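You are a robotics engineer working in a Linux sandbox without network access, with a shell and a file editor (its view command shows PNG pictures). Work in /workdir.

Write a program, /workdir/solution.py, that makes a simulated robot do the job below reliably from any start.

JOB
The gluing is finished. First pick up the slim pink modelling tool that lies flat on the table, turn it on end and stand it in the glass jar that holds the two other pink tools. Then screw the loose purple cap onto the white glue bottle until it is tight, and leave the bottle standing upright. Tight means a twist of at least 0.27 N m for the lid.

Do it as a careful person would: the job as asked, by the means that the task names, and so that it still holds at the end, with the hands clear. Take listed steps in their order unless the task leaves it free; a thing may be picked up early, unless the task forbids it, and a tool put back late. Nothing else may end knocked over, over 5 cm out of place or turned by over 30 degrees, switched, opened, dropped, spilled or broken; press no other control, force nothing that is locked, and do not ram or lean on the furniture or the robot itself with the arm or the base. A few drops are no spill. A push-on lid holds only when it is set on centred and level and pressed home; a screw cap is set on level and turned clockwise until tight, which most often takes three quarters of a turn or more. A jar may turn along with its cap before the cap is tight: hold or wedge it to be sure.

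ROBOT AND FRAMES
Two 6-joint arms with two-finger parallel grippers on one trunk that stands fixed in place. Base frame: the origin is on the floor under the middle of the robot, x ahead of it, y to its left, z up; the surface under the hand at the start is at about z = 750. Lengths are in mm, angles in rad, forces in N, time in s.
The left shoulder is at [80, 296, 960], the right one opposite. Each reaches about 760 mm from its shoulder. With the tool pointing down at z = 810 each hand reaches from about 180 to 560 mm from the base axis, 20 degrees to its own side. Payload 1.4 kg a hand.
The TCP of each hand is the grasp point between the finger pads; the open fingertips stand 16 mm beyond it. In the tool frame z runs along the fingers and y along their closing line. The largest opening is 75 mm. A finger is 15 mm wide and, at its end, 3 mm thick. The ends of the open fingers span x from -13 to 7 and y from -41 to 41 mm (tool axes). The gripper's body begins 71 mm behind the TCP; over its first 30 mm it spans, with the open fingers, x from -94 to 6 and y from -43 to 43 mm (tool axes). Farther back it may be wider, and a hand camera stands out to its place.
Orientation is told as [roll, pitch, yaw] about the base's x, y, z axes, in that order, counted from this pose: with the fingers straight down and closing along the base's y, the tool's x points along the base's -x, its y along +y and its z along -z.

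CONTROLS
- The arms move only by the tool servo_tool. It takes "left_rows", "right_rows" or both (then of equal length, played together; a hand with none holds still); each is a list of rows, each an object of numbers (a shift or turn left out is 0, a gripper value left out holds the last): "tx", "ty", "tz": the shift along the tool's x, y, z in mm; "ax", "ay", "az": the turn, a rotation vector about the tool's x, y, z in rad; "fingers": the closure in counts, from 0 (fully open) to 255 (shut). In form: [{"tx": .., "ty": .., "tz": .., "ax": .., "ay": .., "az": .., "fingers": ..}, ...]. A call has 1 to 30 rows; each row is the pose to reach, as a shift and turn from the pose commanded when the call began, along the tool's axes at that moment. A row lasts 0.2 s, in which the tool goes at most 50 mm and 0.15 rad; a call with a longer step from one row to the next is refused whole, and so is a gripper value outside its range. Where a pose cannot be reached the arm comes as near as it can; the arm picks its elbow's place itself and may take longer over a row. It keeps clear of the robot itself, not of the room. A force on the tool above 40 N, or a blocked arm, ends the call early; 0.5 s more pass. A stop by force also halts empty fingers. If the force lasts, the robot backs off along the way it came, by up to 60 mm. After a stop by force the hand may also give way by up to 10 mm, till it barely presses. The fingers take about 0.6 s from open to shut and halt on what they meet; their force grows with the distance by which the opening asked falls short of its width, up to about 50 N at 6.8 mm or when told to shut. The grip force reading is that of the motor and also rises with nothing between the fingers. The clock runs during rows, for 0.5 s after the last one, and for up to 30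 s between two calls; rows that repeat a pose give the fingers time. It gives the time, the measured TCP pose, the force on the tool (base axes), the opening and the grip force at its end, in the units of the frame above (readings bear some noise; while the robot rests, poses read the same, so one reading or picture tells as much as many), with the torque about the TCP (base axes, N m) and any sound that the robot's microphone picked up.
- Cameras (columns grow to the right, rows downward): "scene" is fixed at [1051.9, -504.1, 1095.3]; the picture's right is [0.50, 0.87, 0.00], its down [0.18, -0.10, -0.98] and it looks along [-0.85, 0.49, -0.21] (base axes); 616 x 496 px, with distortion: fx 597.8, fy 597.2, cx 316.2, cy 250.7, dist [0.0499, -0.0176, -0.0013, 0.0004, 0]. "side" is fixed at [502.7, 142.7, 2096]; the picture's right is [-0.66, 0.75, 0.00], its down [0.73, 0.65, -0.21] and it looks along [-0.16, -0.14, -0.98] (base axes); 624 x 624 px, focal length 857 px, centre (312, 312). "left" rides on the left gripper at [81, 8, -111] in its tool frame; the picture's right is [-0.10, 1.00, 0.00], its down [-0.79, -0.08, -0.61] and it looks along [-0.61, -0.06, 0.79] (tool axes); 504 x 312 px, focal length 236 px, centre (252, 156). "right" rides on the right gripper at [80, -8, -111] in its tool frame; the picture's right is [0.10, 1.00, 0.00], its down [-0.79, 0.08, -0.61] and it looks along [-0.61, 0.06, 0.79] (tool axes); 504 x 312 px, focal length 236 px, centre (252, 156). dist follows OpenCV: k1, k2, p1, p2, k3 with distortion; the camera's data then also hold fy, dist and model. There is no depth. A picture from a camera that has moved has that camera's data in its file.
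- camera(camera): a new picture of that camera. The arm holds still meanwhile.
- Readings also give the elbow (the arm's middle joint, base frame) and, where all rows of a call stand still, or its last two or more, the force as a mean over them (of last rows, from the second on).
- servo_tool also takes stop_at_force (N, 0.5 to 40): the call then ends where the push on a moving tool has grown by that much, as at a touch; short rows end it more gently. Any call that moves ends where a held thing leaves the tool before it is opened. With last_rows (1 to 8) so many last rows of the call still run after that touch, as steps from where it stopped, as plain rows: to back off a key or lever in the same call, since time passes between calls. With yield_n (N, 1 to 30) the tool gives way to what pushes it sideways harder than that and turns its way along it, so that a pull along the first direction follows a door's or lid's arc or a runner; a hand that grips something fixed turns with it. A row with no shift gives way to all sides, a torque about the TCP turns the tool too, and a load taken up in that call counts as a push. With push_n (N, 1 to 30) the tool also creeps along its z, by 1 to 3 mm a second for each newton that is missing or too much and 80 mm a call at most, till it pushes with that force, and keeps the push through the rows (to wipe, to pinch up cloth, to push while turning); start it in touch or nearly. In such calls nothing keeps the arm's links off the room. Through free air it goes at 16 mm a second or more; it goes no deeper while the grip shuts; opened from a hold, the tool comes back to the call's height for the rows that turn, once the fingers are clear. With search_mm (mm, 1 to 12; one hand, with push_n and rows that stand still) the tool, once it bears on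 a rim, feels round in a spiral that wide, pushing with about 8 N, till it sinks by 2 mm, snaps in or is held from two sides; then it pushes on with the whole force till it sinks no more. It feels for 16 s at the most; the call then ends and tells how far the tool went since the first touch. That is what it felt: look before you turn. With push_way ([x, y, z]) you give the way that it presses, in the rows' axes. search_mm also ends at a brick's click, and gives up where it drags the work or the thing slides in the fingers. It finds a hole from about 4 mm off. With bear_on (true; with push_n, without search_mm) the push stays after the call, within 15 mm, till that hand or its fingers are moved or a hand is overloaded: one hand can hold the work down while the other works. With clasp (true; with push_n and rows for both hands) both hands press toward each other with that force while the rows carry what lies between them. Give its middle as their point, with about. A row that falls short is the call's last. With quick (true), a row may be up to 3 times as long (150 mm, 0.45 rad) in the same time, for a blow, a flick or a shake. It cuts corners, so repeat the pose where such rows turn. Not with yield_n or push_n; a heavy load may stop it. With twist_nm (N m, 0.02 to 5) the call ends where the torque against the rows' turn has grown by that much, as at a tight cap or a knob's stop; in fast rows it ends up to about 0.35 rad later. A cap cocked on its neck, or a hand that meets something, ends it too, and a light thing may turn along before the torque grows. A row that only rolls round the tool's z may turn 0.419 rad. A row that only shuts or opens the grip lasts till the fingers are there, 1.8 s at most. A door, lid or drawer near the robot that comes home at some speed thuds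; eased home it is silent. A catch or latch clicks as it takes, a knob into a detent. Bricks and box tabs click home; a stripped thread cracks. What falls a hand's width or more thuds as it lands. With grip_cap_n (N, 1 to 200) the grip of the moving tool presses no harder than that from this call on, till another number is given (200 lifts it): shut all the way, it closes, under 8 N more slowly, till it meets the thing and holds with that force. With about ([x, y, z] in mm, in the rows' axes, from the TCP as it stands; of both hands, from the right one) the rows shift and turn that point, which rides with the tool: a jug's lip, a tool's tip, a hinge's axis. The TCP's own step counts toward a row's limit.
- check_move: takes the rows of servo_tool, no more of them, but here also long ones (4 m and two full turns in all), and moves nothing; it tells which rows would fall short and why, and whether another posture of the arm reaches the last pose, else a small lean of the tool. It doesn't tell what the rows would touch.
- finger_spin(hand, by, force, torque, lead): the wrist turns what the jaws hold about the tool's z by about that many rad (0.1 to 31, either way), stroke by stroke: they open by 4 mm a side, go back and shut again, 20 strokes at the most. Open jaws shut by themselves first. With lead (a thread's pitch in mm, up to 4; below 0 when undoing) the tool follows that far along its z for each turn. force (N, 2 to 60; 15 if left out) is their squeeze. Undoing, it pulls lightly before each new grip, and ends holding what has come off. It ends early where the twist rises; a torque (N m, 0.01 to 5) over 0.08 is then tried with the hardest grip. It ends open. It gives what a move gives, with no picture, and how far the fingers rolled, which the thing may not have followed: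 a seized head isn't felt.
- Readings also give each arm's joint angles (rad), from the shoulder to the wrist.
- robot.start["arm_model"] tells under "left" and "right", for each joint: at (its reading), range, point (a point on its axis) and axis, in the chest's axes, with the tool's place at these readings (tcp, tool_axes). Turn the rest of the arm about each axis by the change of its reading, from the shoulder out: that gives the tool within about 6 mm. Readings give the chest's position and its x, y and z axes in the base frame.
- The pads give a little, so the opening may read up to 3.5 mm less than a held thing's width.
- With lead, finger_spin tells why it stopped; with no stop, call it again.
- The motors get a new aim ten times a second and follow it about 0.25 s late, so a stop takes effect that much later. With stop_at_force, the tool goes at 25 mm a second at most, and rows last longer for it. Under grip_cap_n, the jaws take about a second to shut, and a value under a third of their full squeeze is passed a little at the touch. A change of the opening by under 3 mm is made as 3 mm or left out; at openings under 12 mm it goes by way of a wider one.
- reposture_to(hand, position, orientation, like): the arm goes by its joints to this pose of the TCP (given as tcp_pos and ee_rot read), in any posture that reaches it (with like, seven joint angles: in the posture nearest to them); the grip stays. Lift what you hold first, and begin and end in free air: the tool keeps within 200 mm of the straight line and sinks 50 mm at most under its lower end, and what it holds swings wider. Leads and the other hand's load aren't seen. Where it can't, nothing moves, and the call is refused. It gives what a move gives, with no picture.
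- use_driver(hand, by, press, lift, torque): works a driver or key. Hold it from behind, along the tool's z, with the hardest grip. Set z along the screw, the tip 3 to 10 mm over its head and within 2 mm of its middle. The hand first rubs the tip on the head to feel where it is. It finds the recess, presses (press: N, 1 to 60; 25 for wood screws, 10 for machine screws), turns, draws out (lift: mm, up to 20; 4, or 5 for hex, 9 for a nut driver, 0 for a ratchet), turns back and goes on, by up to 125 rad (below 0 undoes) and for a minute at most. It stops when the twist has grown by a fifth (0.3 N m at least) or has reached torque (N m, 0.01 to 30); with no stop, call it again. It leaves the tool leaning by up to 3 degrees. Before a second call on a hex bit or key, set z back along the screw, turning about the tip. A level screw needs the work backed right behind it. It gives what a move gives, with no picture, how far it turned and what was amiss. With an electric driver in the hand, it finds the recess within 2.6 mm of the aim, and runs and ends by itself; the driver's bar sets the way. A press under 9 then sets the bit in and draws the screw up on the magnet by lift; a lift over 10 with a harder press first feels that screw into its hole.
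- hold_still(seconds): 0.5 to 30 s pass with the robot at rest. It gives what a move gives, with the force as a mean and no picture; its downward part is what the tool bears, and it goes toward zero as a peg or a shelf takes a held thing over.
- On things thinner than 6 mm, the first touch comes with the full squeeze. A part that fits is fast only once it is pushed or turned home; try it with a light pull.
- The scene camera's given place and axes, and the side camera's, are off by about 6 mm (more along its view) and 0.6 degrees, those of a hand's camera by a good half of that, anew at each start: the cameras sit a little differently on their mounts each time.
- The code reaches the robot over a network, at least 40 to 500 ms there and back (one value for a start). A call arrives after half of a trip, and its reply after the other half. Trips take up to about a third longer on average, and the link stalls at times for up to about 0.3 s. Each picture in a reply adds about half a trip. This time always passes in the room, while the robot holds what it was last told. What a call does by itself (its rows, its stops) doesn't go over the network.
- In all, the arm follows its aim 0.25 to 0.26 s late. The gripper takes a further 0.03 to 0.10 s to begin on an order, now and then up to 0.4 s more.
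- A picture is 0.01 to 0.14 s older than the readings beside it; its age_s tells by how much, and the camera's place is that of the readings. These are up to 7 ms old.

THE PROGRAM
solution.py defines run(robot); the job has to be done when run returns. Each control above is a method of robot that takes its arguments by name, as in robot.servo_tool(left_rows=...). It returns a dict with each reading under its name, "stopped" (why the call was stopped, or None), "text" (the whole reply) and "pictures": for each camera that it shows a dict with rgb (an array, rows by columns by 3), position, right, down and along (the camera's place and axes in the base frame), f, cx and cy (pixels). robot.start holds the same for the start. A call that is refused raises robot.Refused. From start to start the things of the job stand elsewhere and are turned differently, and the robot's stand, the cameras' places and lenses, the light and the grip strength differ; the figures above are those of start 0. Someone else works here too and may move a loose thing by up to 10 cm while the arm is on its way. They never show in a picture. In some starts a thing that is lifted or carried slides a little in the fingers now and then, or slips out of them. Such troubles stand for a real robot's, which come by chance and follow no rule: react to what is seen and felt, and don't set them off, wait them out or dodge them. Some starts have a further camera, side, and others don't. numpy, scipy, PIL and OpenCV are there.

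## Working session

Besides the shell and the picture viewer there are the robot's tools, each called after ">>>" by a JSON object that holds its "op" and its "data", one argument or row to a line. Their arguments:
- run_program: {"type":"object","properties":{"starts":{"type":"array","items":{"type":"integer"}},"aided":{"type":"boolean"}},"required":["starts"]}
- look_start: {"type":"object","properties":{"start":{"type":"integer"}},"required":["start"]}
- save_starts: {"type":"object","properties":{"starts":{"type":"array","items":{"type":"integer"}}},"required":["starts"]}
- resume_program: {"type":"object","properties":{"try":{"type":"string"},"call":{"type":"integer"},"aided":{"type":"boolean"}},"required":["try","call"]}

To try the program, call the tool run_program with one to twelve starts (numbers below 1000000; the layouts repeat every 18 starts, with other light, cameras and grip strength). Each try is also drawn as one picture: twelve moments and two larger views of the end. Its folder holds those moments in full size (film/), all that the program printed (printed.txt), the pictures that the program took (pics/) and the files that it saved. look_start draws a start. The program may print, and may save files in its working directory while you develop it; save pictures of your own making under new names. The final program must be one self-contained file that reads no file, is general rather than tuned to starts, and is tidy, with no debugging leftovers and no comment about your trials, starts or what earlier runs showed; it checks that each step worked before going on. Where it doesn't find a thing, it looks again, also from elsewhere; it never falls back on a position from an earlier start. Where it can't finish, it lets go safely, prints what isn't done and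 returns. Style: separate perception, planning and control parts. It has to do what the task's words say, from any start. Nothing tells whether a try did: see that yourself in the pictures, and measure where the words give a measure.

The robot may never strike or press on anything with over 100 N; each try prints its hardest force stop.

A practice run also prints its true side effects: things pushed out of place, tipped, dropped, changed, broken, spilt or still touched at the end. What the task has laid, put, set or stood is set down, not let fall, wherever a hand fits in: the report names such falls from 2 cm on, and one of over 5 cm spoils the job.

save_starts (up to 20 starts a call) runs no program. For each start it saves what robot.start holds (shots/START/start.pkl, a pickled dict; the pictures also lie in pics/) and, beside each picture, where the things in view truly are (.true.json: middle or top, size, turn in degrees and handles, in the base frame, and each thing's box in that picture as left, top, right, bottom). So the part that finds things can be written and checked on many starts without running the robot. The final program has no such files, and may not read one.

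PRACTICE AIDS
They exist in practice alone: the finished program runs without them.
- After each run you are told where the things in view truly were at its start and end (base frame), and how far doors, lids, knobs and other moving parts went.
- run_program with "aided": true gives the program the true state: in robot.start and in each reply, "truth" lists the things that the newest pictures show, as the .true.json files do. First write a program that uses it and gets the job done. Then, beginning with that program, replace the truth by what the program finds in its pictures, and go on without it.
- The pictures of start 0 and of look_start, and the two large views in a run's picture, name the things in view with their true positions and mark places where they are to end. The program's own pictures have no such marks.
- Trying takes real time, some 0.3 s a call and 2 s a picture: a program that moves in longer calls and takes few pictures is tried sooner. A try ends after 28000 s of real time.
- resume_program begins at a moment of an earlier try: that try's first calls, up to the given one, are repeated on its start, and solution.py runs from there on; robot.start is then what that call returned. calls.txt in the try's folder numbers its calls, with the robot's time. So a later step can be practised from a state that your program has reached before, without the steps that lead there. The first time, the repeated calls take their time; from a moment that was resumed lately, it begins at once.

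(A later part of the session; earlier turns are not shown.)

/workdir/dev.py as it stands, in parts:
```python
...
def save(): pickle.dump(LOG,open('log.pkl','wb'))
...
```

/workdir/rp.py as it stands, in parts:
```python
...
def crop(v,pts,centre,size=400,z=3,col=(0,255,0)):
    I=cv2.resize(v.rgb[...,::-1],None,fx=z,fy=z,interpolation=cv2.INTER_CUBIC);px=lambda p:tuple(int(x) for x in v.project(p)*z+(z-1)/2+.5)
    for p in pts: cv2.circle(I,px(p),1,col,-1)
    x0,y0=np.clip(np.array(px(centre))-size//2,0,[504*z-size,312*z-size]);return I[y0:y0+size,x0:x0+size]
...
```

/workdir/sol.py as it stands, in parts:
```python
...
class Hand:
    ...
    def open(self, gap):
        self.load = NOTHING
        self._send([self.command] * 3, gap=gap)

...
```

>>> {"op": "run_program", "data": {
  "starts": [200,201,202,203,204,205,206,207,208,209,210,211]
}}

```text
start 200: the program ran to its end; ended at 792 s after 390 calls; force stops 0; side effects: none; picture: runs/032_start200/film.png
truly, at the start (base frame, mm): spoon modelling tool middle [501.0, -103.0, 754.0], turned 78.0 degrees; tool jar top [540.0, 11.0, 756.0], turned 111.0 degrees; glue bottle middle [453.0, 155.0, 826.0], turned 92.0 degrees; paint brush middle [341.0, 144.0, 837.0], turned 90.0 degrees; paint brush middle [334.0, 101.0, 838.0], turned 91.0 degrees; paint brush middle [375.0, 116.0, 837.0], turned 90.0 degrees; brush cup middle [350.0, 120.0, 795.0], turned 90.0 degrees; banding wheel plate middle [385.0, 285.0, 800.0], turned to -0.0 degrees (shut 0.0, open 360.0); banding wheel middle [385.0, 285.0, 770.0], turned 90.0 degrees; clear plastic bag middle [402.0, -282.0, 770.0]; white clay ball middle [397.0, -306.0, 772.0]; lid middle [420.0, 60.0, 759.0], turned 90.0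 degrees; lid middle [545.0, -260.0, 969.0], turned 130.0 degrees; toothpick middle [295.0, -35.0, 751.0], turned 88.0 degrees; blue paint pot lid middle [522.0, 262.0, 779.0], turned 90.0 degrees; yellow paint pot lid middle [535.0, 150.0, 779.0], turned 90.0 degrees
truly, at the end (base frame, mm): spoon modelling tool middle [540.0, 2.0, 830.0], turned -22.0 degrees; tool jar top [540.0, 11.0, 756.0], turned 111.0 degrees; glue bottle middle [454.0, 159.0, 826.0], turned 89.0 degrees; lid middle [545.0, -260.0, 969.0], turned 130.0 degrees; resin lamp middle [405.0, 510.0, 795.0], turned 90.0 degrees; banding wheel plate middle [385.0, 285.0, 800.0], turned to -0.0 degrees (shut 0.0, open 360.0); resin lamp button middle [440.0, 560.0, 843.0], slid to -0.0 (shut 0.0, open 2.0); clear plastic bag middle [402.0, -282.0, 770.0]; white clay ball middle [397.0, -306.0, 772.0]; lid middle [454.0, 159.0, 898.0], turned 48.0 degrees; banding wheel middle [385.0, 285.0, 770.0], turned 90.0 degrees; resin lamp drawer middle [442.0, 510.0, 774.0], slid to 0.0 (shut 0.0, open 100.0); paint brush middle [341.0, 144.0, 837.0], turned 90.0 degrees; water bottle middle [545.0, -260.0, 862.0], turned 130.0 degrees; resin pot lid middle [528.0, 391.0, 779.0], turned 90.0 degrees; paint brush middle [375.0, 116.0, 837.0], turned 90.0 degrees
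truly, parts that move: banding wheel plate turns from 0 (shut) to 360 (open) degrees: -0 at the start, -0 to -0 on the way, -0 at the end; resin lamp button slides from 0 (shut) to 2 (open) mm: -0 at the start, -0 to -0 on the way, -0 at the end; resin lamp drawer slides from 0 (shut) to 100 (open) mm: 0 at the start, 0 to 0 on the way, 0 at the end; pink booklet cover turns from 0 (shut) to 178 (open) degrees: -0 at the start, -0 to -0 on the way, -0 at the end

start 201: the program ran to its end; ended at 1447 s after 684 calls; force stops 0; side effects: none; picture: runs/032_start201/film.png
truly, at the start (base frame, mm): spoon modelling tool middle [501.0, -103.0, 754.0], turned 78.0 degrees; tool jar top [540.0, 11.0, 756.0], turned 111.0 degrees; glue bottle middle [448.0, 157.0, 826.0], turned 158.0 degrees; paint brush middle [341.0, 144.0, 837.0], turned 90.0 degrees; paint brush middle [376.0, 115.0, 837.0], turned 90.0 degrees; paint brush middle [334.0, 100.0, 838.0], turned 91.0 degrees; banding wheel plate middle [385.0, 285.0, 800.0], turned to -0.0 degrees (shut 0.0, open 360.0); brush cup middle [350.0, 120.0, 795.0], turned 90.0 degrees; banding wheel middle [385.0, 285.0, 770.0], turned 90.0 degrees; clear plastic bag middle [402.0, -282.0, 770.0]; white clay ball middle [397.0, -306.0, 772.0]; blue paint pot lid middle [522.0, 262.0, 779.0], turned 90.0 degrees; lid middle [545.0, -260.0, 969.0], turned 130.0 degrees; lid middle [420.0, 60.0, 759.0], turned 90.0 degrees; blue paint pot middle [522.0, 262.0, 765.0], turned 90.0 degrees; yellow paint pot lid middle [535.0, 150.0, 779.0], turned 90.0 degrees
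truly, at the end (base frame, mm): spoon modelling tool middle [541.0, -8.0, 835.0], turned 147.0 degrees; tool jar top [540.0, 11.0, 756.0], turned 111.0 degrees; glue bottle middle [443.0, 157.0, 826.0], turned 153.0 degrees; lid middle [545.0, -260.0, 969.0], turned 130.0 degrees; resin lamp middle [405.0, 510.0, 795.0], turned 90.0 degrees; banding wheel plate middle [385.0, 285.0, 800.0], turned to -0.0 degrees (shut 0.0, open 360.0); clear plastic bag middle [402.0, -282.0, 770.0]; white clay ball middle [397.0, -306.0, 772.0]; lid middle [443.0, 157.0, 898.0], turned 31.0 degrees; banding wheel middle [385.0, 285.0, 770.0], turned 90.0 degrees; resin lamp drawer middle [442.0, 510.0, 774.0], slid to 0.0 (shut 0.0, open 100.0); paint brush middle [341.0, 144.0, 837.0], turned 90.0 degrees; water bottle middle [545.0, -260.0, 862.0], turned 130.0 degrees; resin pot lid middle [528.0, 391.0, 779.0], turned 90.0 degrees; paint brush middle [376.0, 115.0, 837.0], turned 90.0 degrees; pink booklet cover middle [330.0, -189.0, 753.0], turned to -0.0 degrees (shut 0.0, open 178.0)
truly, parts that move: banding wheel plate turns from 0 (shut) to 360 (open) degrees: -0 at the start, -0 to -0 on the way, -0 at the end; resin lamp button slides from 0 (shut) to 2 (open) mm: -0 at the start, -0 to -0 on the way, -0 at the end; resin lamp drawer slides from 0 (shut) to 100 (open) mm: 0 at the start, 0 to 0 on the way, 0 at the end; pink booklet cover turns from 0 (shut) to 178 (open) degrees: -0 at the start, -0 to -0 on the way, -0 at the end
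Setback: the right arm was stopped in row 6 (right hand): the held thing left the tool; the commanded pose is now the measured one
Setback: the left arm was stopped in row 8 (left hand): the held thing left the tool; the commanded pose is now the measured one
Setback: the left arm was stopped in row 5 (left hand): the held thing left the tool; the commanded pose is now the measured one

start 202: the program ran to its end; ended at 944 s after 486 calls; force stops 0; side effects: none; picture: runs/032_start202/film.png
truly, at the start (base frame, mm): spoon modelling tool middle [451.0, -103.0, 754.0], turned 78.0 degrees; tool jar top [490.0, 11.0, 756.0], turned 111.0 degrees; glue bottle middle [415.0, 177.0, 826.0], turned -121.0 degrees; paint brush middle [291.0, 144.0, 837.0], turned 90.0 degrees; paint brush middle [325.0, 116.0, 837.0], turned 90.0 degrees; paint brush middle [284.0, 101.0, 838.0], turned 91.0 degrees; brush cup middle [300.0, 120.0, 795.0], turned 90.0 degrees; banding wheel plate middle [335.0, 285.0, 800.0], turned to -0.0 degrees (shut 0.0, open 360.0); clear plastic bag middle [352.0, -282.0, 770.0]; white clay ball middle [347.0, -306.0, 772.0]; lid middle [370.0, 60.0, 759.0], turned 90.0 degrees; yellow paint pot lid middle [485.0, 150.0, 779.0], turned 90.0 degrees; blue paint pot lid middle [472.0, 262.0, 779.0], turned 90.0 degrees; ball modelling tool middle [487.0, 16.0, 825.0], turned 116.0 degrees; water bottle middle [495.0, -260.0, 862.0], turned 130.0 degrees; cone modelling tool middle [497.0, 23.0, 826.0], turned 129.0 degrees
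truly, at the end (base frame, mm): spoon modelling tool middle [494.0, 3.0, 830.0], turned -177.0 degrees; glue bottle middle [414.0, 181.0, 826.0], turned -119.0 degrees; lid middle [495.0, -260.0, 969.0], turned 130.0 degrees; resin lamp middle [355.0, 510.0, 795.0], turned 90.0 degrees; banding wheel plate middle [335.0, 285.0, 800.0], turned to -0.0 degrees (shut 0.0, open 360.0); lid middle [414.0, 181.0, 898.0], turned 47.0 degrees; clear plastic bag middle [352.0, -282.0, 770.0]; white clay ball middle [347.0, -306.0, 772.0]; resin lamp drawer middle [392.0, 510.0, 774.0], slid to 0.0 (shut 0.0, open 100.0); water bottle middle [495.0, -260.0, 862.0], turned 130.0 degrees; resin pot lid middle [478.0, 391.0, 779.0], turned 90.0 degrees; paint brush middle [291.0, 144.0, 837.0], turned 90.0 degrees; resin pot middle [478.0, 391.0, 765.0], turned 90.0 degrees; green paint pot lid middle [501.0, 331.0, 779.0], turned 90.0 degrees; blue paint pot lid middle [472.0, 262.0, 779.0], turned 90.0 degrees; paint brush middle [325.0, 116.0, 837.0], turned 90.0 degrees
truly, parts that move: banding wheel plate turns from 0 (shut) to 360 (open) degrees: -0 at the start, -0 to -0 on the way, -0 at the end; resin lamp drawer slides from 0 (shut) to 100 (open) mm: 0 at the start, 0 to 0 on the way, 0 at the end; pink booklet cover turns from 0 (shut) to 178 (open) degrees: -0 at the start, -0 to -0 on the way, -0 at the end; resin lamp button slides from 0 (shut) to 2 (open) mm: -0 at the start, -0 to -0 on the way, -0 at the end
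Setback: the left arm was stopped in row 5 (left hand): the held thing left the tool; the commanded pose is now the measured one

start 203: the program ran to its end; ended at 874 s after 460 calls; force stops 0; side effects: none; picture: runs/032_start203/film.png
truly, at the start (base frame, mm): spoon modelling tool middle [551.0, -103.0, 754.0], turned 78.0 degrees; tool jar top [590.0, 11.0, 756.0], turned 111.0 degrees; glue bottle middle [492.0, 168.0, 826.0], turned 6.0 degrees; paint brush middle [384.0, 100.0, 838.0], turned 91.0 degrees; paint brush middle [391.0, 144.0, 837.0], turned 90.0 degrees; paint brush middle [426.0, 115.0, 837.0], turned 90.0 degrees; brush cup middle [400.0, 120.0, 795.0], turned 90.0 degrees; banding wheel plate middle [435.0, 285.0, 800.0], turned to -0.0 degrees (shut 0.0, open 360.0); lid middle [470.0, 60.0, 759.0], turned 90.0 degrees; clear plastic bag middle [452.0, -282.0, 770.0]; toothpick middle [345.0, -35.0, 751.0], turned 88.0 degrees; white clay ball middle [447.0, -306.0, 772.0]; banding wheel middle [435.0, 285.0, 770.0], turned 90.0 degrees; magenta clay pendant middle [381.0, -55.0, 755.0], turned 108.0 degrees; pendant cord end middle [358.0, -81.0, 751.0]; pendant cord middle [370.0, -98.0, 751.0]
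truly, at the end (base frame, mm): spoon modelling tool middle [587.0, 3.0, 830.0], turned 21.0 degrees; tool jar top [587.0, 13.0, 756.0], turned 117.0 degrees; glue bottle middle [490.0, 170.0, 826.0], turned 2.0 degrees; resin lamp middle [455.0, 510.0, 795.0], turned 90.0 degrees; banding wheel plate middle [435.0, 285.0, 800.0], turned to -0.0 degrees (shut 0.0, open 360.0); clear plastic bag middle [452.0, -282.0, 770.0]; resin lamp button middle [490.0, 560.0, 843.0], slid to -0.0 (shut 0.0, open 2.0); lid middle [595.0, -260.0, 969.0], turned 130.0 degrees; white clay ball middle [447.0, -306.0, 772.0]; lid middle [490.0, 170.0, 897.0], turned 33.0 degrees; paint brush middle [391.0, 144.0, 837.0], turned 90.0 degrees; banding wheel middle [435.0, 285.0, 770.0], turned 90.0 degrees; resin lamp drawer middle [492.0, 510.0, 774.0], slid to 0.0 (shut 0.0, open 100.0); paint brush middle [384.0, 100.0, 838.0], turned 91.0 degrees; pink booklet cover middle [380.0, -189.0, 753.0], turned to -0.0 degrees (shut 0.0, open 178.0); paint brush middle [426.0, 115.0, 837.0], turned 90.0 degrees
truly, parts that move: banding wheel plate turns from 0 (shut) to 360 (open) degrees: -0 at the start, -0 to -0 on the way, -0 at the end; resin lamp drawer slides from 0 (shut) to 100 (open) mm: 0 at the start, 0 to 0 on the way, 0 at the end; pink booklet cover turns from 0 (shut) to 178 (open) degrees: -0 at the start, -0 to -0 on the way, -0 at the end; resin lamp button slides from 0 (shut) to 2 (open) mm: -0 at the start, -0 to -0 on the way, -0 at the end

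start 204: the program ran to its end; ended at 861 s after 403 calls; force stops 0; side effects: none; picture: runs/032_start204/film.png
truly, at the start (base frame, mm): spoon modelling tool middle [501.0, -53.0, 754.0], turned 78.0 degrees; tool jar top [540.0, 61.0, 756.0], turned 111.0 degrees; glue bottle middle [444.0, 202.0, 826.0], turned 167.0 degrees; paint brush middle [334.0, 150.0, 838.0], turned 91.0 degrees; paint brush middle [341.0, 194.0, 837.0], turned 90.0 degrees; paint brush middle [376.0, 165.0, 837.0], turned 90.0 degrees; brush cup middle [350.0, 170.0, 795.0], turned 90.0 degrees; banding wheel plate middle [385.0, 335.0, 800.0], turned to -0.0 degrees (shut 0.0, open 360.0); lid middle [420.0, 110.0, 759.0], turned 90.0 degrees; clear plastic bag middle [402.0, -232.0, 770.0]; white clay ball middle [397.0, -256.0, 772.0]; toothpick middle [295.0, 15.0, 751.0], turned 88.0 degrees; banding wheel middle [385.0, 335.0, 770.0], turned 90.0 degrees; magenta clay pendant middle [331.0, -5.0, 755.0], turned 108.0 degrees; lid middle [545.0, -210.0, 969.0], turned 130.0 degrees; ball modelling tool middle [537.0, 66.0, 825.0], turned 116.0 degrees
truly, at the end (base frame, mm): spoon modelling tool middle [536.0, 43.0, 835.0], turned -58.0 degrees; tool jar top [539.0, 61.0, 756.0], turned 111.0 degrees; glue bottle middle [441.0, 205.0, 826.0], turned 166.0 degrees; banding wheel plate middle [385.0, 335.0, 800.0], turned to -0.0 degrees (shut 0.0, open 360.0); lid middle [441.0, 205.0, 898.0], turned 37.0 degrees; paint brush middle [341.0, 194.0, 837.0], turned 90.0 degrees; resin lamp middle [405.0, 560.0, 795.0], turned 90.0 degrees; lid middle [545.0, -210.0, 969.0], turned 130.0 degrees; banding wheel middle [385.0, 335.0, 770.0],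 turned 90.0 degrees; paint brush middle [376.0, 165.0, 837.0], turned 90.0 degrees; clear plastic bag middle [402.0, -232.0, 770.0]; paint brush middle [334.0, 150.0, 838.0], turned 91.0 degrees; white clay ball middle [397.0, -256.0, 772.0]; resin lamp drawer middle [442.0, 560.0, 774.0], slid to 0.0 (shut 0.0, open 100.0); resin pot lid middle [528.0, 441.0, 779.0], turned 90.0 degrees; brush cup middle [350.0, 170.0, 795.0], turned 90.0 degrees
truly, parts that move: banding wheel plate turns from 0 (shut) to 360 (open) degrees: -0 at the start, -0 to -0 on the way, -0 at the end; resin lamp drawer slides from 0 (shut) to 100 (open) mm: 0 at the start, 0 to 0 on the way, 0 at the end; pink booklet cover turns from 0 (shut) to 178 (open) degrees: -0 at the start, -0 to -0 on the way, -0 at the end; resin lamp button slides from 0 (shut) to 2 (open) mm: -0 at the start, -0 to -0 on the way, -0 at the end

start 205: the program ran to its end; ended at 823 s after 435 calls; force stops 0; side effects: none; picture: runs/032_start205/film.png
truly, at the start (base frame, mm): spoon modelling tool middle [501.0, -103.0, 754.0], turned 78.0 degrees; tool jar top [540.0, 11.0, 756.0], turned 111.0 degrees; glue bottle middle [473.0, 184.0, 826.0], turned -178.0 degrees; paint brush middle [341.0, 144.0, 837.0], turned 90.0 degrees; paint brush middle [375.0, 116.0, 837.0], turned 90.0 degrees; paint brush middle [334.0, 101.0, 838.0], turned 91.0 degrees; banding wheel plate middle [385.0, 285.0, 800.0], turned to -0.0 degrees (shut 0.0, open 360.0); brush cup middle [350.0, 120.0, 795.0], turned 90.0 degrees; banding wheel middle [385.0, 285.0, 770.0], turned 90.0 degrees; clear plastic bag middle [402.0, -282.0, 770.0]; white clay ball middle [397.0, -306.0, 772.0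]; blue paint pot lid middle [522.0, 262.0, 779.0], turned 90.0 degrees; lid middle [545.0, -260.0, 969.0], turned 130.0 degrees; blue paint pot middle [522.0, 262.0, 765.0], turned 90.0 degrees; lid middle [420.0, 60.0, 759.0], turned 90.0 degrees; yellow paint pot lid middle [535.0, 150.0, 779.0], turned 90.0 degrees
truly, at the end (base frame, mm): spoon modelling tool middle [540.0, 1.0, 830.0], turned 165.0 degrees; tool jar top [540.0, 11.0, 756.0], turned 111.0 degrees; glue bottle middle [469.0, 185.0, 826.0], turned 174.0 degrees; lid middle [545.0, -260.0, 969.0], turned 130.0 degrees; resin lamp middle [405.0, 510.0, 795.0], turned 90.0 degrees; banding wheel plate middle [385.0, 285.0, 800.0], turned to -0.0 degrees (shut 0.0, open 360.0); clear plastic bag middle [402.0, -282.0, 770.0]; lid middle [469.0, 185.0, 898.0], turned 32.0 degrees; white clay ball middle [397.0, -306.0, 772.0]; banding wheel middle [385.0, 285.0, 770.0], turned 90.0 degrees; paint brush middle [341.0, 144.0, 837.0], turned 90.0 degrees; resin lamp drawer middle [442.0, 510.0, 774.0], slid to 0.0 (shut 0.0, open 100.0); water bottle middle [545.0, -260.0, 862.0], turned 130.0 degrees; resin pot lid middle [528.0, 391.0, 779.0], turned 90.0 degrees; paint brush middle [375.0, 116.0, 837.0], turned 90.0 degrees; paint brush middle [334.0, 101.0, 838.0], turned 91.0 degrees
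truly, parts that move: banding wheel plate turns from 0 (shut) to 360 (open) degrees: -0 at the start, -0 to -0 on the way, -0 at the end; resin lamp button slides from 0 (shut) to 2 (open) mm: -0 at the start, -0 to -0 on the way, -0 at the end; resin lamp drawer slides from 0 (shut) to 100 (open) mm: 0 at the start, 0 to 0 on the way, 0 at the end; pink booklet cover turns from 0 (shut) to 178 (open) degrees: -0 at the start, -0 to -0 on the way, -0 at the end

start 206: the program ran to its end; ended at 1230 s after 692 calls; force stops 0; side effects: none; picture: runs/032_start206/film.png
truly, at the start (base frame, mm): spoon modelling tool middle [501.0, -53.0, 754.0], turned 78.0 degrees; tool jar top [540.0, 61.0, 756.0], turned 111.0 degrees; glue bottle middle [461.0, 234.0, 826.0], turned 177.0 degrees; paint brush middle [341.0, 194.0, 837.0], turned 90.0 degrees; paint brush middle [375.0, 166.0, 837.0], turned 90.0 degrees; paint brush middle [333.0, 151.0, 838.0], turned 91.0 degrees; banding wheel plate middle [385.0, 335.0, 800.0], turned to -0.0 degrees (shut 0.0, open 360.0); brush cup middle [350.0, 170.0, 795.0], turned 90.0 degrees; banding wheel middle [385.0, 335.0, 770.0], turned 90.0 degrees; clear plastic bag middle [402.0, -232.0, 770.0]; white clay ball middle [397.0, -256.0, 772.0]; blue paint pot lid middle [522.0, 312.0, 779.0], turned 90.0 degrees; lid middle [420.0, 110.0, 759.0], turned 90.0 degrees; lid middle [545.0, -210.0, 969.0], turned 130.0 degrees; yellow paint pot lid middle [535.0, 200.0, 779.0], turned 90.0 degrees; blue paint pot middle [522.0, 312.0, 765.0], turned 90.0 degrees
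truly, at the end (base frame, mm): spoon modelling tool middle [539.0, 48.0, 831.0], turned -20.0 degrees; tool jar top [540.0, 61.0, 756.0], turned 112.0 degrees; glue bottle middle [455.0, 238.0, 826.0], turned 175.0 degrees; lid middle [455.0, 238.0, 898.0], turned -169.0 degrees; banding wheel plate middle [385.0, 335.0, 800.0], turned to -0.0 degrees (shut 0.0, open 360.0); paint brush middle [341.0, 194.0, 837.0], turned 90.0 degrees; resin lamp middle [405.0, 560.0, 795.0], turned 90.0 degrees; lid middle [545.0, -210.0, 969.0], turned 130.0 degrees; banding wheel middle [385.0, 335.0, 770.0], turned 90.0 degrees; resin lamp button middle [440.0, 610.0, 843.0], slid to -0.0 (shut 0.0, open 2.0); clear plastic bag middle [402.0, -232.0, 770.0]; paint brush middle [375.0, 166.0, 837.0], turned 90.0 degrees; paint brush middle [333.0, 151.0, 838.0], turned 91.0 degrees; white clay ball middle [397.0, -256.0, 772.0]; resin lamp drawer middle [442.0, 560.0, 774.0], slid to 0.0 (shut 0.0, open 100.0); resin pot lid middle [528.0, 441.0, 779.0], turned 90.0 degrees
truly, parts that move: banding wheel plate turns from 0 (shut) to 360 (open) degrees: -0 at the start, -0 to -0 on the way, -0 at the end; resin lamp button slides from 0 (shut) to 2 (open) mm: -0 at the start, -0 to -0 on the way, -0 at the end; resin lamp drawer slides from 0 (shut) to 100 (open) mm: 0 at the start, 0 to 0 on the way, 0 at the end; pink booklet cover turns from 0 (shut) to 178 (open) degrees: -0 at the start, -0 to -0 on the way, -0 at the end
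Setback: the right arm was stopped in row 8 (right hand): the held thing left the tool; the commanded pose is now the measured one
Setback: the left arm was stopped in row 7 (left hand): the held thing left the tool; the commanded pose is now the measured one
Setback: the left arm was stopped in row 6 (left hand): the held thing left the tool; the commanded pose is now the measured one

start 207: the program ran to its end; ended at 783 s after 414 calls; force stops 0; side effects: none; picture: runs/032_start207/film.png
truly, at the start (base frame, mm): spoon modelling tool middle [501.0, -53.0, 754.0], turned 78.0 degrees; tool jar top [540.0, 61.0, 756.0], turned 111.0 degrees; glue bottle middle [438.0, 228.0, 826.0], turned 142.0 degrees; paint brush middle [341.0, 194.0, 837.0], turned 90.0 degrees; paint brush middle [375.0, 166.0, 837.0], turned 90.0 degrees; paint brush middle [333.0, 151.0, 838.0], turned 91.0 degrees; banding wheel plate middle [385.0, 335.0, 800.0], turned to -0.0 degrees (shut 0.0, open 360.0); brush cup middle [350.0, 170.0, 795.0], turned 90.0 degrees; banding wheel middle [385.0, 335.0, 770.0], turned 90.0 degrees; clear plastic bag middle [402.0, -232.0, 770.0]; white clay ball middle [397.0, -256.0, 772.0]; blue paint pot lid middle [522.0, 312.0, 779.0], turned 90.0 degrees; lid middle [420.0, 110.0, 759.0], turned 90.0 degrees; lid middle [545.0, -210.0, 969.0], turned 130.0 degrees; blue paint pot middle [522.0, 312.0, 765.0], turned 90.0 degrees; yellow paint pot lid middle [535.0, 200.0, 779.0], turned 90.0 degrees
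truly, at the end (base frame, mm): spoon modelling tool middle [540.0, 52.0, 830.0], turned -21.0 degrees; tool jar top [540.0, 61.0, 756.0], turned 111.0 degrees; glue bottle middle [442.0, 226.0, 826.0], turned 137.0 degrees; lid middle [442.0, 226.0, 898.0], turned 38.0 degrees; banding wheel plate middle [385.0, 335.0, 800.0], turned to -0.0 degrees (shut 0.0, open 360.0); paint brush middle [341.0, 194.0, 837.0], turned 90.0 degrees; resin lamp middle [405.0, 560.0, 795.0], turned 90.0 degrees; lid middle [545.0, -210.0, 969.0], turned 130.0 degrees; banding wheel middle [385.0, 335.0, 770.0], turned 90.0 degrees; paint brush middle [375.0, 166.0, 837.0], turned 90.0 degrees; paint brush middle [333.0, 151.0, 838.0], turned 91.0 degrees; clear plastic bag middle [402.0, -232.0, 770.0]; white clay ball middle [397.0, -256.0, 772.0]; brush cup middle [350.0, 170.0, 795.0], turned 90.0 degrees; resin lamp drawer middle [442.0, 560.0, 774.0], slid to 0.0 (shut 0.0, open 100.0); resin pot lid middle [528.0, 441.0, 779.0], turned 90.0 degrees
truly, parts that move: banding wheel plate turns from 0 (shut) to 360 (open) degrees: -0 at the start, -0 to -0 on the way, -0 at the end; resin lamp button slides from 0 (shut) to 2 (open) mm: -0 at the start, -0 to -0 on the way, -0 at the end; resin lamp drawer slides from 0 (shut) to 100 (open) mm: 0 at the start, 0 to 0 on the way, 0 at the end; pink booklet cover turns from 0 (shut) to 178 (open) degrees: -0 at the start, -0 to -0 on the way, -0 at the end

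start 208: the program ran to its end; ended at 867 s after 437 calls; force stops 0; side effects: none; picture: runs/032_start208/film.png
truly, at the start (base frame, mm): spoon modelling tool middle [551.0, -53.0, 754.0], turned 78.0 degrees; tool jar top [590.0, 61.0, 756.0], turned 111.0 degrees; glue bottle middle [509.0, 195.0, 826.0], turned -123.0 degrees; paint brush middle [383.0, 151.0, 838.0], turned 91.0 degrees; paint brush middle [391.0, 194.0, 837.0], turned 90.0 degrees; paint brush middle [425.0, 166.0, 837.0], turned 90.0 degrees; brush cup middle [400.0, 170.0, 795.0], turned 90.0 degrees; banding wheel plate middle [435.0, 335.0, 800.0], turned to -0.0 degrees (shut 0.0, open 360.0); clear plastic bag middle [452.0, -232.0, 770.0]; toothpick middle [345.0, 15.0, 751.0], turned 88.0 degrees; lid middle [470.0, 110.0, 759.0], turned 90.0 degrees; white clay ball middle [447.0, -256.0, 772.0]; banding wheel middle [435.0, 335.0, 770.0], turned 90.0 degrees; magenta clay pendant middle [381.0, -5.0, 755.0], turned 108.0 degrees; ink pad lid middle [452.0, -625.0, 764.0], turned to -0.0 degrees (shut 0.0, open 175.0); ink pad middle [451.0, -625.0, 756.0], turned 90.0 degrees
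truly, at the end (base frame, mm): spoon modelling tool middle [590.0, 47.0, 831.0], turned -14.0 degrees; tool jar top [590.0, 61.0, 756.0], turned 111.0 degrees; glue bottle middle [507.0, 198.0, 826.0], turned -126.0 degrees; banding wheel plate middle [435.0, 335.0, 800.0], turned to -0.0 degrees (shut 0.0, open 360.0); paint brush middle [391.0, 194.0, 837.0], turned 90.0 degrees; lid middle [507.0, 198.0, 898.0], turned 35.0 degrees; resin lamp middle [455.0, 560.0, 795.0], turned 90.0 degrees; banding wheel middle [435.0, 335.0, 770.0], turned 90.0 degrees; paint brush middle [383.0, 151.0, 838.0], turned 91.0 degrees; paint brush middle [425.0, 166.0, 837.0], turned 90.0 degrees; clear plastic bag middle [452.0, -232.0, 770.0]; lid middle [595.0, -210.0, 969.0], turned 130.0 degrees; white clay ball middle [447.0, -256.0, 772.0]; brush cup middle [400.0, 170.0, 795.0], turned 90.0 degrees; resin lamp drawer middle [492.0, 560.0, 774.0], slid to 0.0 (shut 0.0, open 100.0); resin pot lid middle [578.0, 441.0, 779.0], turned 90.0 degrees
truly, parts that move: banding wheel plate turns from 0 (shut) to 360 (open) degrees: -0 at the start, -0 to -0 on the way, -0 at the end; ink pad lid turns from 0 (shut) to 175 (open) degrees: -0 at the start, -0 to -0 on the way, -0 at the end; resin lamp drawer slides from 0 (shut) to 100 (open) mm: 0 at the start, 0 to 0 on the way, 0 at the end; pink booklet cover turns from 0 (shut) to 178 (open) degrees: -0 at the start, -0 to -0 on the way, -0 at the end; resin lamp button slides from 0 (shut) to 2 (open) mm: -0 at the start, -0 to -0 on the way, -0 at the end

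start 209: the program ran to its end; ended at 820 s after 425 calls; force stops 0; side effects: none; picture: runs/032_start209/film.png
truly, at the start (base frame, mm): spoon modelling tool middle [501.0, -53.0, 754.0], turned 78.0 degrees; tool jar top [540.0, 61.0, 756.0], turned 111.0 degrees; glue bottle middle [468.0, 175.0, 826.0], turned 18.0 degrees; paint brush middle [341.0, 194.0, 837.0], turned 90.0 degrees; paint brush middle [334.0, 150.0, 838.0], turned 91.0 degrees; paint brush middle [376.0, 165.0, 837.0], turned 90.0 degrees; brush cup middle [350.0, 170.0, 795.0], turned 90.0 degrees; banding wheel plate middle [385.0, 335.0, 800.0], turned to -0.0 degrees (shut 0.0, open 360.0); banding wheel middle [385.0, 335.0, 770.0], turned 90.0 degrees; lid middle [420.0, 110.0, 759.0], turned 90.0 degrees; clear plastic bag middle [402.0, -232.0, 770.0]; white clay ball middle [397.0, -256.0, 772.0]; yellow paint pot lid middle [535.0, 200.0, 779.0], turned 90.0 degrees; blue paint pot lid middle [522.0, 312.0, 779.0], turned 90.0 degrees; ball modelling tool middle [537.0, 66.0, 825.0], turned 116.0 degrees; yellow paint pot middle [535.0, 200.0, 765.0], turned 90.0 degrees
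truly, at the end (base frame, mm): spoon modelling tool middle [543.0, 50.0, 830.0], turned -3.0 degrees; tool jar top [540.0, 61.0, 756.0], turned 111.0 degrees; glue bottle middle [469.0, 176.0, 826.0], turned 19.0 degrees; banding wheel plate middle [385.0, 335.0, 800.0], turned to -0.0 degrees (shut 0.0, open 360.0); paint brush middle [341.0, 194.0, 837.0], turned 90.0 degrees; resin lamp middle [405.0, 560.0, 795.0], turned 90.0 degrees; banding wheel middle [385.0, 335.0, 770.0], turned 90.0 degrees; lid middle [469.0, 176.0, 898.0], turned 179.0 degrees; lid middle [545.0, -210.0, 969.0], turned 130.0 degrees; paint brush middle [376.0, 165.0, 837.0], turned 90.0 degrees; clear plastic bag middle [402.0, -232.0, 770.0]; paint brush middle [334.0, 150.0, 838.0], turned 91.0 degrees; white clay ball middle [397.0, -256.0, 772.0]; resin lamp drawer middle [442.0, 560.0, 774.0], slid to 0.0 (shut 0.0, open 100.0); brush cup middle [350.0, 170.0, 795.0], turned 90.0 degrees; resin pot lid middle [528.0, 441.0, 779.0], turned 90.0 degrees
truly, parts that move: banding wheel plate turns from 0 (shut) to 360 (open) degrees: -0 at the start, -0 to -0 on the way, -0 at the end; resin lamp drawer slides from 0 (shut) to 100 (open) mm: 0 at the start, 0 to 0 on the way, 0 at the end; pink booklet cover turns from 0 (shut) to 178 (open) degrees: -0 at the start, -0 to -0 on the way, -0 at the end; resin lamp button slides from 0 (shut) to 2 (open) mm: -0 at the start, -0 to -0 on the way, -0 at the end

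start 210: the program ran to its end; ended at 981 s after 517 calls; force stops 0; side effects: none; picture: runs/032_start210/film.png
truly, at the start (base frame, mm): spoon modelling tool middle [501.0, -103.0, 754.0], turned 78.0 degrees; tool jar top [540.0, 11.0, 756.0], turned 111.0 degrees; glue bottle middle [450.0, 160.0, 826.0], turned -79.0 degrees; paint brush middle [341.0, 144.0, 837.0], turned 90.0 degrees; paint brush middle [375.0, 116.0, 837.0], turned 90.0 degrees; paint brush middle [334.0, 101.0, 838.0], turned 91.0 degrees; banding wheel plate middle [385.0, 285.0, 800.0], turned to -0.0 degrees (shut 0.0, open 360.0); brush cup middle [350.0, 120.0, 795.0], turned 90.0 degrees; banding wheel middle [385.0, 285.0, 770.0], turned 90.0 degrees; clear plastic bag middle [402.0, -282.0, 770.0]; white clay ball middle [397.0, -306.0, 772.0]; blue paint pot lid middle [522.0, 262.0, 779.0], turned 90.0 degrees; lid middle [420.0, 60.0, 759.0], turned 90.0 degrees; lid middle [545.0, -260.0, 969.0], turned 130.0 degrees; blue paint pot middle [522.0, 262.0, 765.0], turned 90.0 degrees; yellow paint pot lid middle [535.0, 150.0, 779.0], turned 90.0 degrees
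truly, at the end (base frame, mm): spoon modelling tool middle [541.0, -1.0, 830.0], turned -12.0 degrees; tool jar top [539.0, 11.0, 756.0], turned 112.0 degrees; glue bottle middle [444.0, 162.0, 826.0], turned -83.0 degrees; lid middle [545.0, -260.0, 969.0], turned 130.0 degrees; resin lamp middle [405.0, 510.0, 795.0], turned 90.0 degrees; banding wheel plate middle [385.0, 285.0, 800.0], turned to -0.0 degrees (shut 0.0, open 360.0); resin lamp button middle [440.0, 560.0, 843.0], slid to -0.0 (shut 0.0, open 2.0); clear plastic bag middle [402.0, -282.0, 770.0]; white clay ball middle [397.0, -306.0, 772.0]; lid middle [444.0, 162.0, 898.0], turned 37.0 degrees; banding wheel middle [385.0, 285.0, 770.0], turned 90.0 degrees; resin lamp drawer middle [442.0, 510.0, 774.0], slid to 0.0 (shut 0.0, open 100.0); paint brush middle [341.0, 144.0, 837.0], turned 90.0 degrees; water bottle middle [545.0, -260.0, 862.0], turned 130.0 degrees; resin pot lid middle [528.0, 391.0, 779.0], turned 90.0 degrees; paint brush middle [375.0, 116.0, 837.0], turned 90.0 degrees
truly, parts that move: banding wheel plate turns from 0 (shut) to 360 (open) degrees: -0 at the start, -0 to -0 on the way, -0 at the end; resin lamp button slides from 0 (shut) to 2 (open) mm: -0 at the start, -0 to -0 on the way, -0 at the end; resin lamp drawer slides from 0 (shut) to 100 (open) mm: 0 at the start, 0 to 0 on the way, 0 at the end; pink booklet cover turns from 0 (shut) to 178 (open) degrees: -0 at the start, -0 to -0 on the way, -0 at the end
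Setback: the left arm was stopped in row 1 (left hand): the held thing left the tool; the commanded pose is now the measured one

start 211: the program ran to its end; ended at 936 s after 440 calls; force stops 0; side effects: none; picture: runs/032_start211/film.png
truly, at the start (base frame, mm): spoon modelling tool middle [501.0, -53.0, 754.0], turned 78.0 degrees; tool jar top [540.0, 61.0, 756.0], turned 111.0 degrees; glue bottle middle [458.0, 177.0, 826.0], turned 138.0 degrees; paint brush middle [341.0, 194.0, 837.0], turned 90.0 degrees; paint brush middle [334.0, 150.0, 838.0], turned 91.0 degrees; paint brush middle [376.0, 165.0, 837.0], turned 90.0 degrees; banding wheel plate middle [385.0, 335.0, 800.0], turned to -0.0 degrees (shut 0.0, open 360.0); brush cup middle [350.0, 170.0, 795.0], turned 90.0 degrees; banding wheel middle [385.0, 335.0, 770.0], turned 90.0 degrees; clear plastic bag middle [402.0, -232.0, 770.0]; white clay ball middle [397.0, -256.0, 772.0]; lid middle [420.0, 110.0, 759.0], turned 90.0 degrees; blue paint pot lid middle [522.0, 312.0, 779.0], turned 90.0 degrees; lid middle [545.0, -210.0, 969.0], turned 130.0 degrees; yellow paint pot lid middle [535.0, 200.0, 779.0], turned 90.0 degrees; ink pad lid middle [402.0, -625.0, 764.0], turned to -0.0 degrees (shut 0.0, open 175.0)
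truly, at the end (base frame, mm): spoon modelling tool middle [538.0, 47.0, 831.0], turned -21.0 degrees; tool jar top [540.0, 61.0, 756.0], turned 111.0 degrees; glue bottle middle [459.0, 178.0, 826.0], turned 136.0 degrees; banding wheel plate middle [385.0, 335.0, 800.0], turned to -0.0 degrees (shut 0.0, open 360.0); paint brush middle [341.0, 194.0, 837.0], turned 90.0 degrees; resin lamp middle [405.0, 560.0, 795.0], turned 90.0 degrees; lid middle [545.0, -210.0, 969.0], turned 130.0 degrees; lid middle [459.0, 178.0, 898.0], turned -175.0 degrees; banding wheel middle [385.0, 335.0, 770.0], turned 90.0 degrees; clear plastic bag middle [402.0, -232.0, 770.0]; paint brush middle [376.0, 165.0, 837.0], turned 90.0 degrees; paint brush middle [334.0, 150.0, 838.0], turned 91.0 degrees; white clay ball middle [397.0, -256.0, 772.0]; resin lamp drawer middle [442.0, 560.0, 774.0], slid to 0.0 (shut 0.0, open 100.0); brush cup middle [350.0, 170.0, 795.0], turned 90.0 degrees; resin pot lid middle [528.0, 441.0, 779.0], turned 90.0 degrees
truly, parts that move: banding wheel plate turns from 0 (shut) to 360 (open) degrees: -0 at the start, -0 to -0 on the way, -0 at the end; ink pad lid turns from 0 (shut) to 175 (open) degrees: -0 at the start, -0 to -0 on the way, -0 at the end; resin lamp button slides from 0 (shut) to 2 (open) mm: -0 at the start, -0 to -0 on the way, -0 at the end; resin lamp drawer slides from 0 (shut) to 100 (open) mm: 0 at the start, 0 to 0 on the way, 0 at the end; pink booklet cover turns from 0 (shut) to 178 (open) degrees: -0 at the start, -0 to -0 on the way, -0 at the end
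```

```bash
cd /workdir; ls runs/032_start201 runs/032_start201/film; head -c 1500 runs/032_start201/calls.txt; grep -n -i "left the tool" runs/032_start20[126]/calls.txt runs/032_start210/calls.txt | cut -c1-300
```

```text
runs/032_start201:
calls.txt
film
film.png
pics
printed.txt
solution.py

runs/032_start201/film:
00_0s.png
01_38s.png
02_78s.png
03_118s.png
04_204s.png
05_289s.png
06_498s.png
07_713s.png
08_929s.png
09_1085s.png
10_1289s.png
11_1447s.png
1 2.5 s servo_tool
2 5.7 s servo_tool
3 8.3 s servo_tool
4 8.6 s camera
5 11.4 s servo_tool
6 11.7 s camera
7 15.0 s servo_tool
8 15.3 s camera
9 18.7 s servo_tool
10 19.0 s camera
11 21.7 s servo_tool
12 22.0 s camera
13 25.0 s servo_tool
14 25.3 s camera
15 28.2 s servo_tool
16 28.5 s camera
17 31.7 s servo_tool
18 32.0 s camera
19 34.5 s servo_tool
20 34.9 s camera
21 37.8 s servo_tool
22 38.1 s camera
23 40.9 s servo_tool
24 41.1 s camera
25 43.9 s servo_tool
26 44.2 s camera
27 47.4 s servo_tool
28 47.6 s camera
29 50.8 s servo_tool
30 51.1 s camera
31 54.0 s servo_tool
32 54.3 s camera
33 57.5 s servo_tool
34 57.8 s camera
35 62.2 s servo_tool
36 64.8 s servo_tool
37 65.1 s camera
38 67.8 s servo_tool
39 68.1 s camera
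40 71.5 s servo_tool
41 71.8 s camera
42 75.1 s servo_tool
43 75.4 s camera
44 78.2 s servo_tool
45 78.4 s camera
46 81.4 s servo_tool
47 81.7 s camera
48 84.7 s servo_tool
49 85.0 s camera
50 87.9 s servo_tool
51 88.2 s camera
52 90.8 s servo_tool
53 91.1 s camera
54 94.0 s servo_tool
55 94.3 s camera
56 97.1 s servo_tool
57 97.4 s camera
58 100.1 s servo_tool
59 100.4 s camera
60 103.6 s servo_tool
61 103.9 s camera
62 107.0 s servo_tool
63 107.4 s camera
64 110.3 s servo_tool
65 110.6 s camera
66 113.8 s servo_tool
67 114.1 s camera
68 118.2 s servo_tool
69 153.1 s servo_tool
70 153.4 s camera
71 155.8 s servo_tool
72 156.1 s camera
73 157.6 s servo_tool
74 158.9 s servo_tool
75 160.1 s servo_tool
76 161.3 s servo_tool
77 162.5 s servo_tool
78 164.9 s s
```

View /workdir/runs/032_start201/film.png

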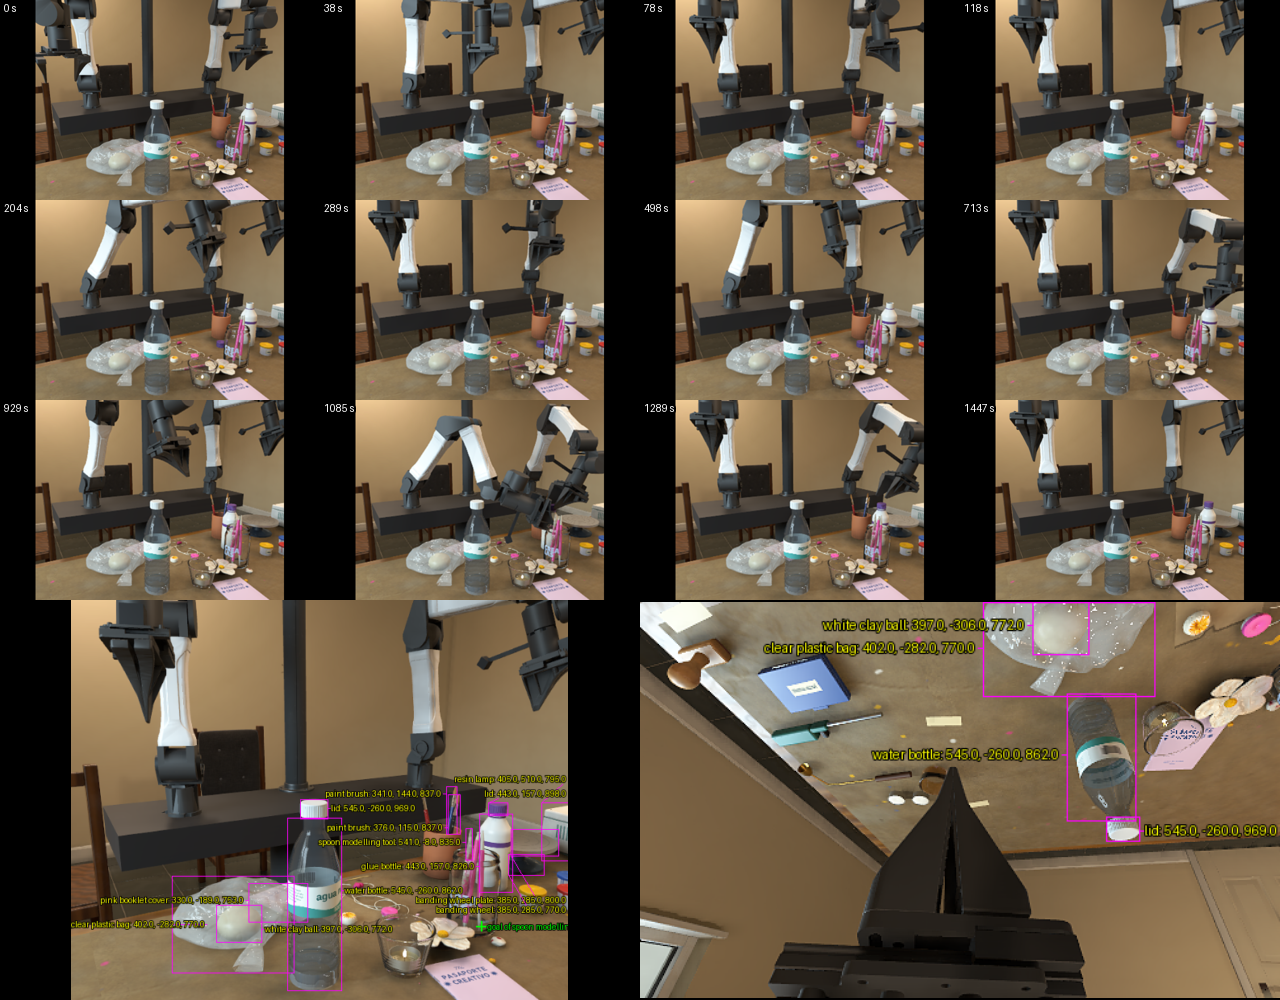

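```bash
cd /workdir && grep -v -E "^[0-9]+ [0-9.]+ s (servo_tool|camera)$" runs/032_start2*/calls.txt | cut -c1-200 | head -20; ls runs/032_start201/pics | head -5; ls runs/032_start201/pics | wc -l; python3 - <<'EOF'
import glob,json,numpy as np
from PIL import Image,ImageDraw
ims=[]
for s in range(200,212):
    f=sorted(glob.glob(f'/workdir/runs/032_start{s}/film/*.png'))[-1]
    im=Image.open(f).convert('RGB');W,H=im.size
    c=im.crop((W-260,H-300,W,H-40)).resize((390,390),Image.LANCZOS)
    ImageDraw.Draw(c).text((4,4),str(s),fill=(255,255,0));ims.append(c)
M=Image.new('RGB',(390*4,390*3))
for i,c in enumerate(ims): M.paste(c,(390*(i%4),390*(i//4)))
M.save('/workdir/v/a.png')
EOF
```

```text
000_left.json
000_left.png
000_right.json
000_right.png
000_scene.json
440
```

View /workdir/v/a.png

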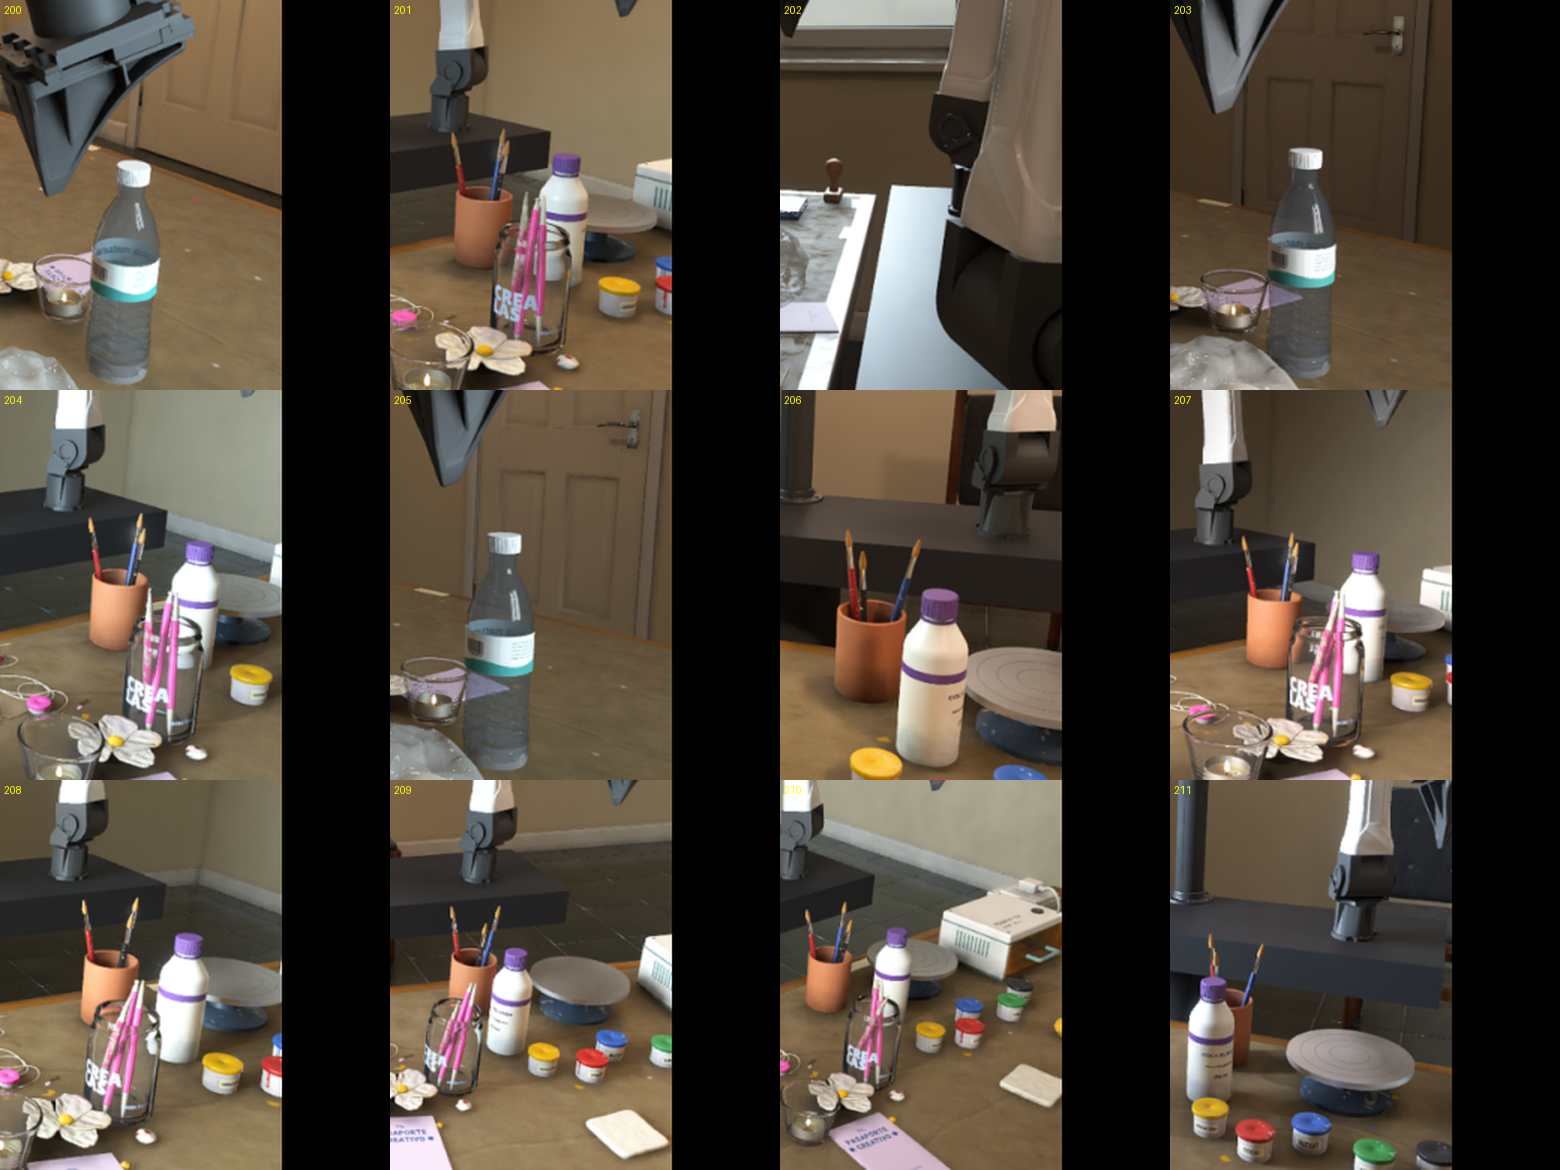

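```bash
cd /workdir && cat > endshots.py <<'EOF'
import glob,json,sys,re,numpy as np
from PIL import Image,ImageDraw
ims=[]
for d in sorted(glob.glob(f'/workdir/runs/{sys.argv[1]}_start*')):
    fs=sorted(glob.glob(d+'/pics/*_left.png'),key=lambda f:int(re.findall(r'(\d+)_left',f)[0]))
    f=fs[-16+int(sys.argv[2]) if len(sys.argv)>2 else -13]
    c=Image.open(f).convert('RGB')
    ImageDraw.Draw(c).text((4,4),d.split('start')[-1],fill=(255,255,0));ims.append(c)
M=Image.new('RGB',(504*3,312*((len(ims)+2)//3)))
for i,c in enumerate(ims): M.paste(c,(504*(i%3),312*(i//3)))
M.save('/workdir/v/a.png')
EOF
python3 endshots.py 032 4
```

```text
(no output)
```

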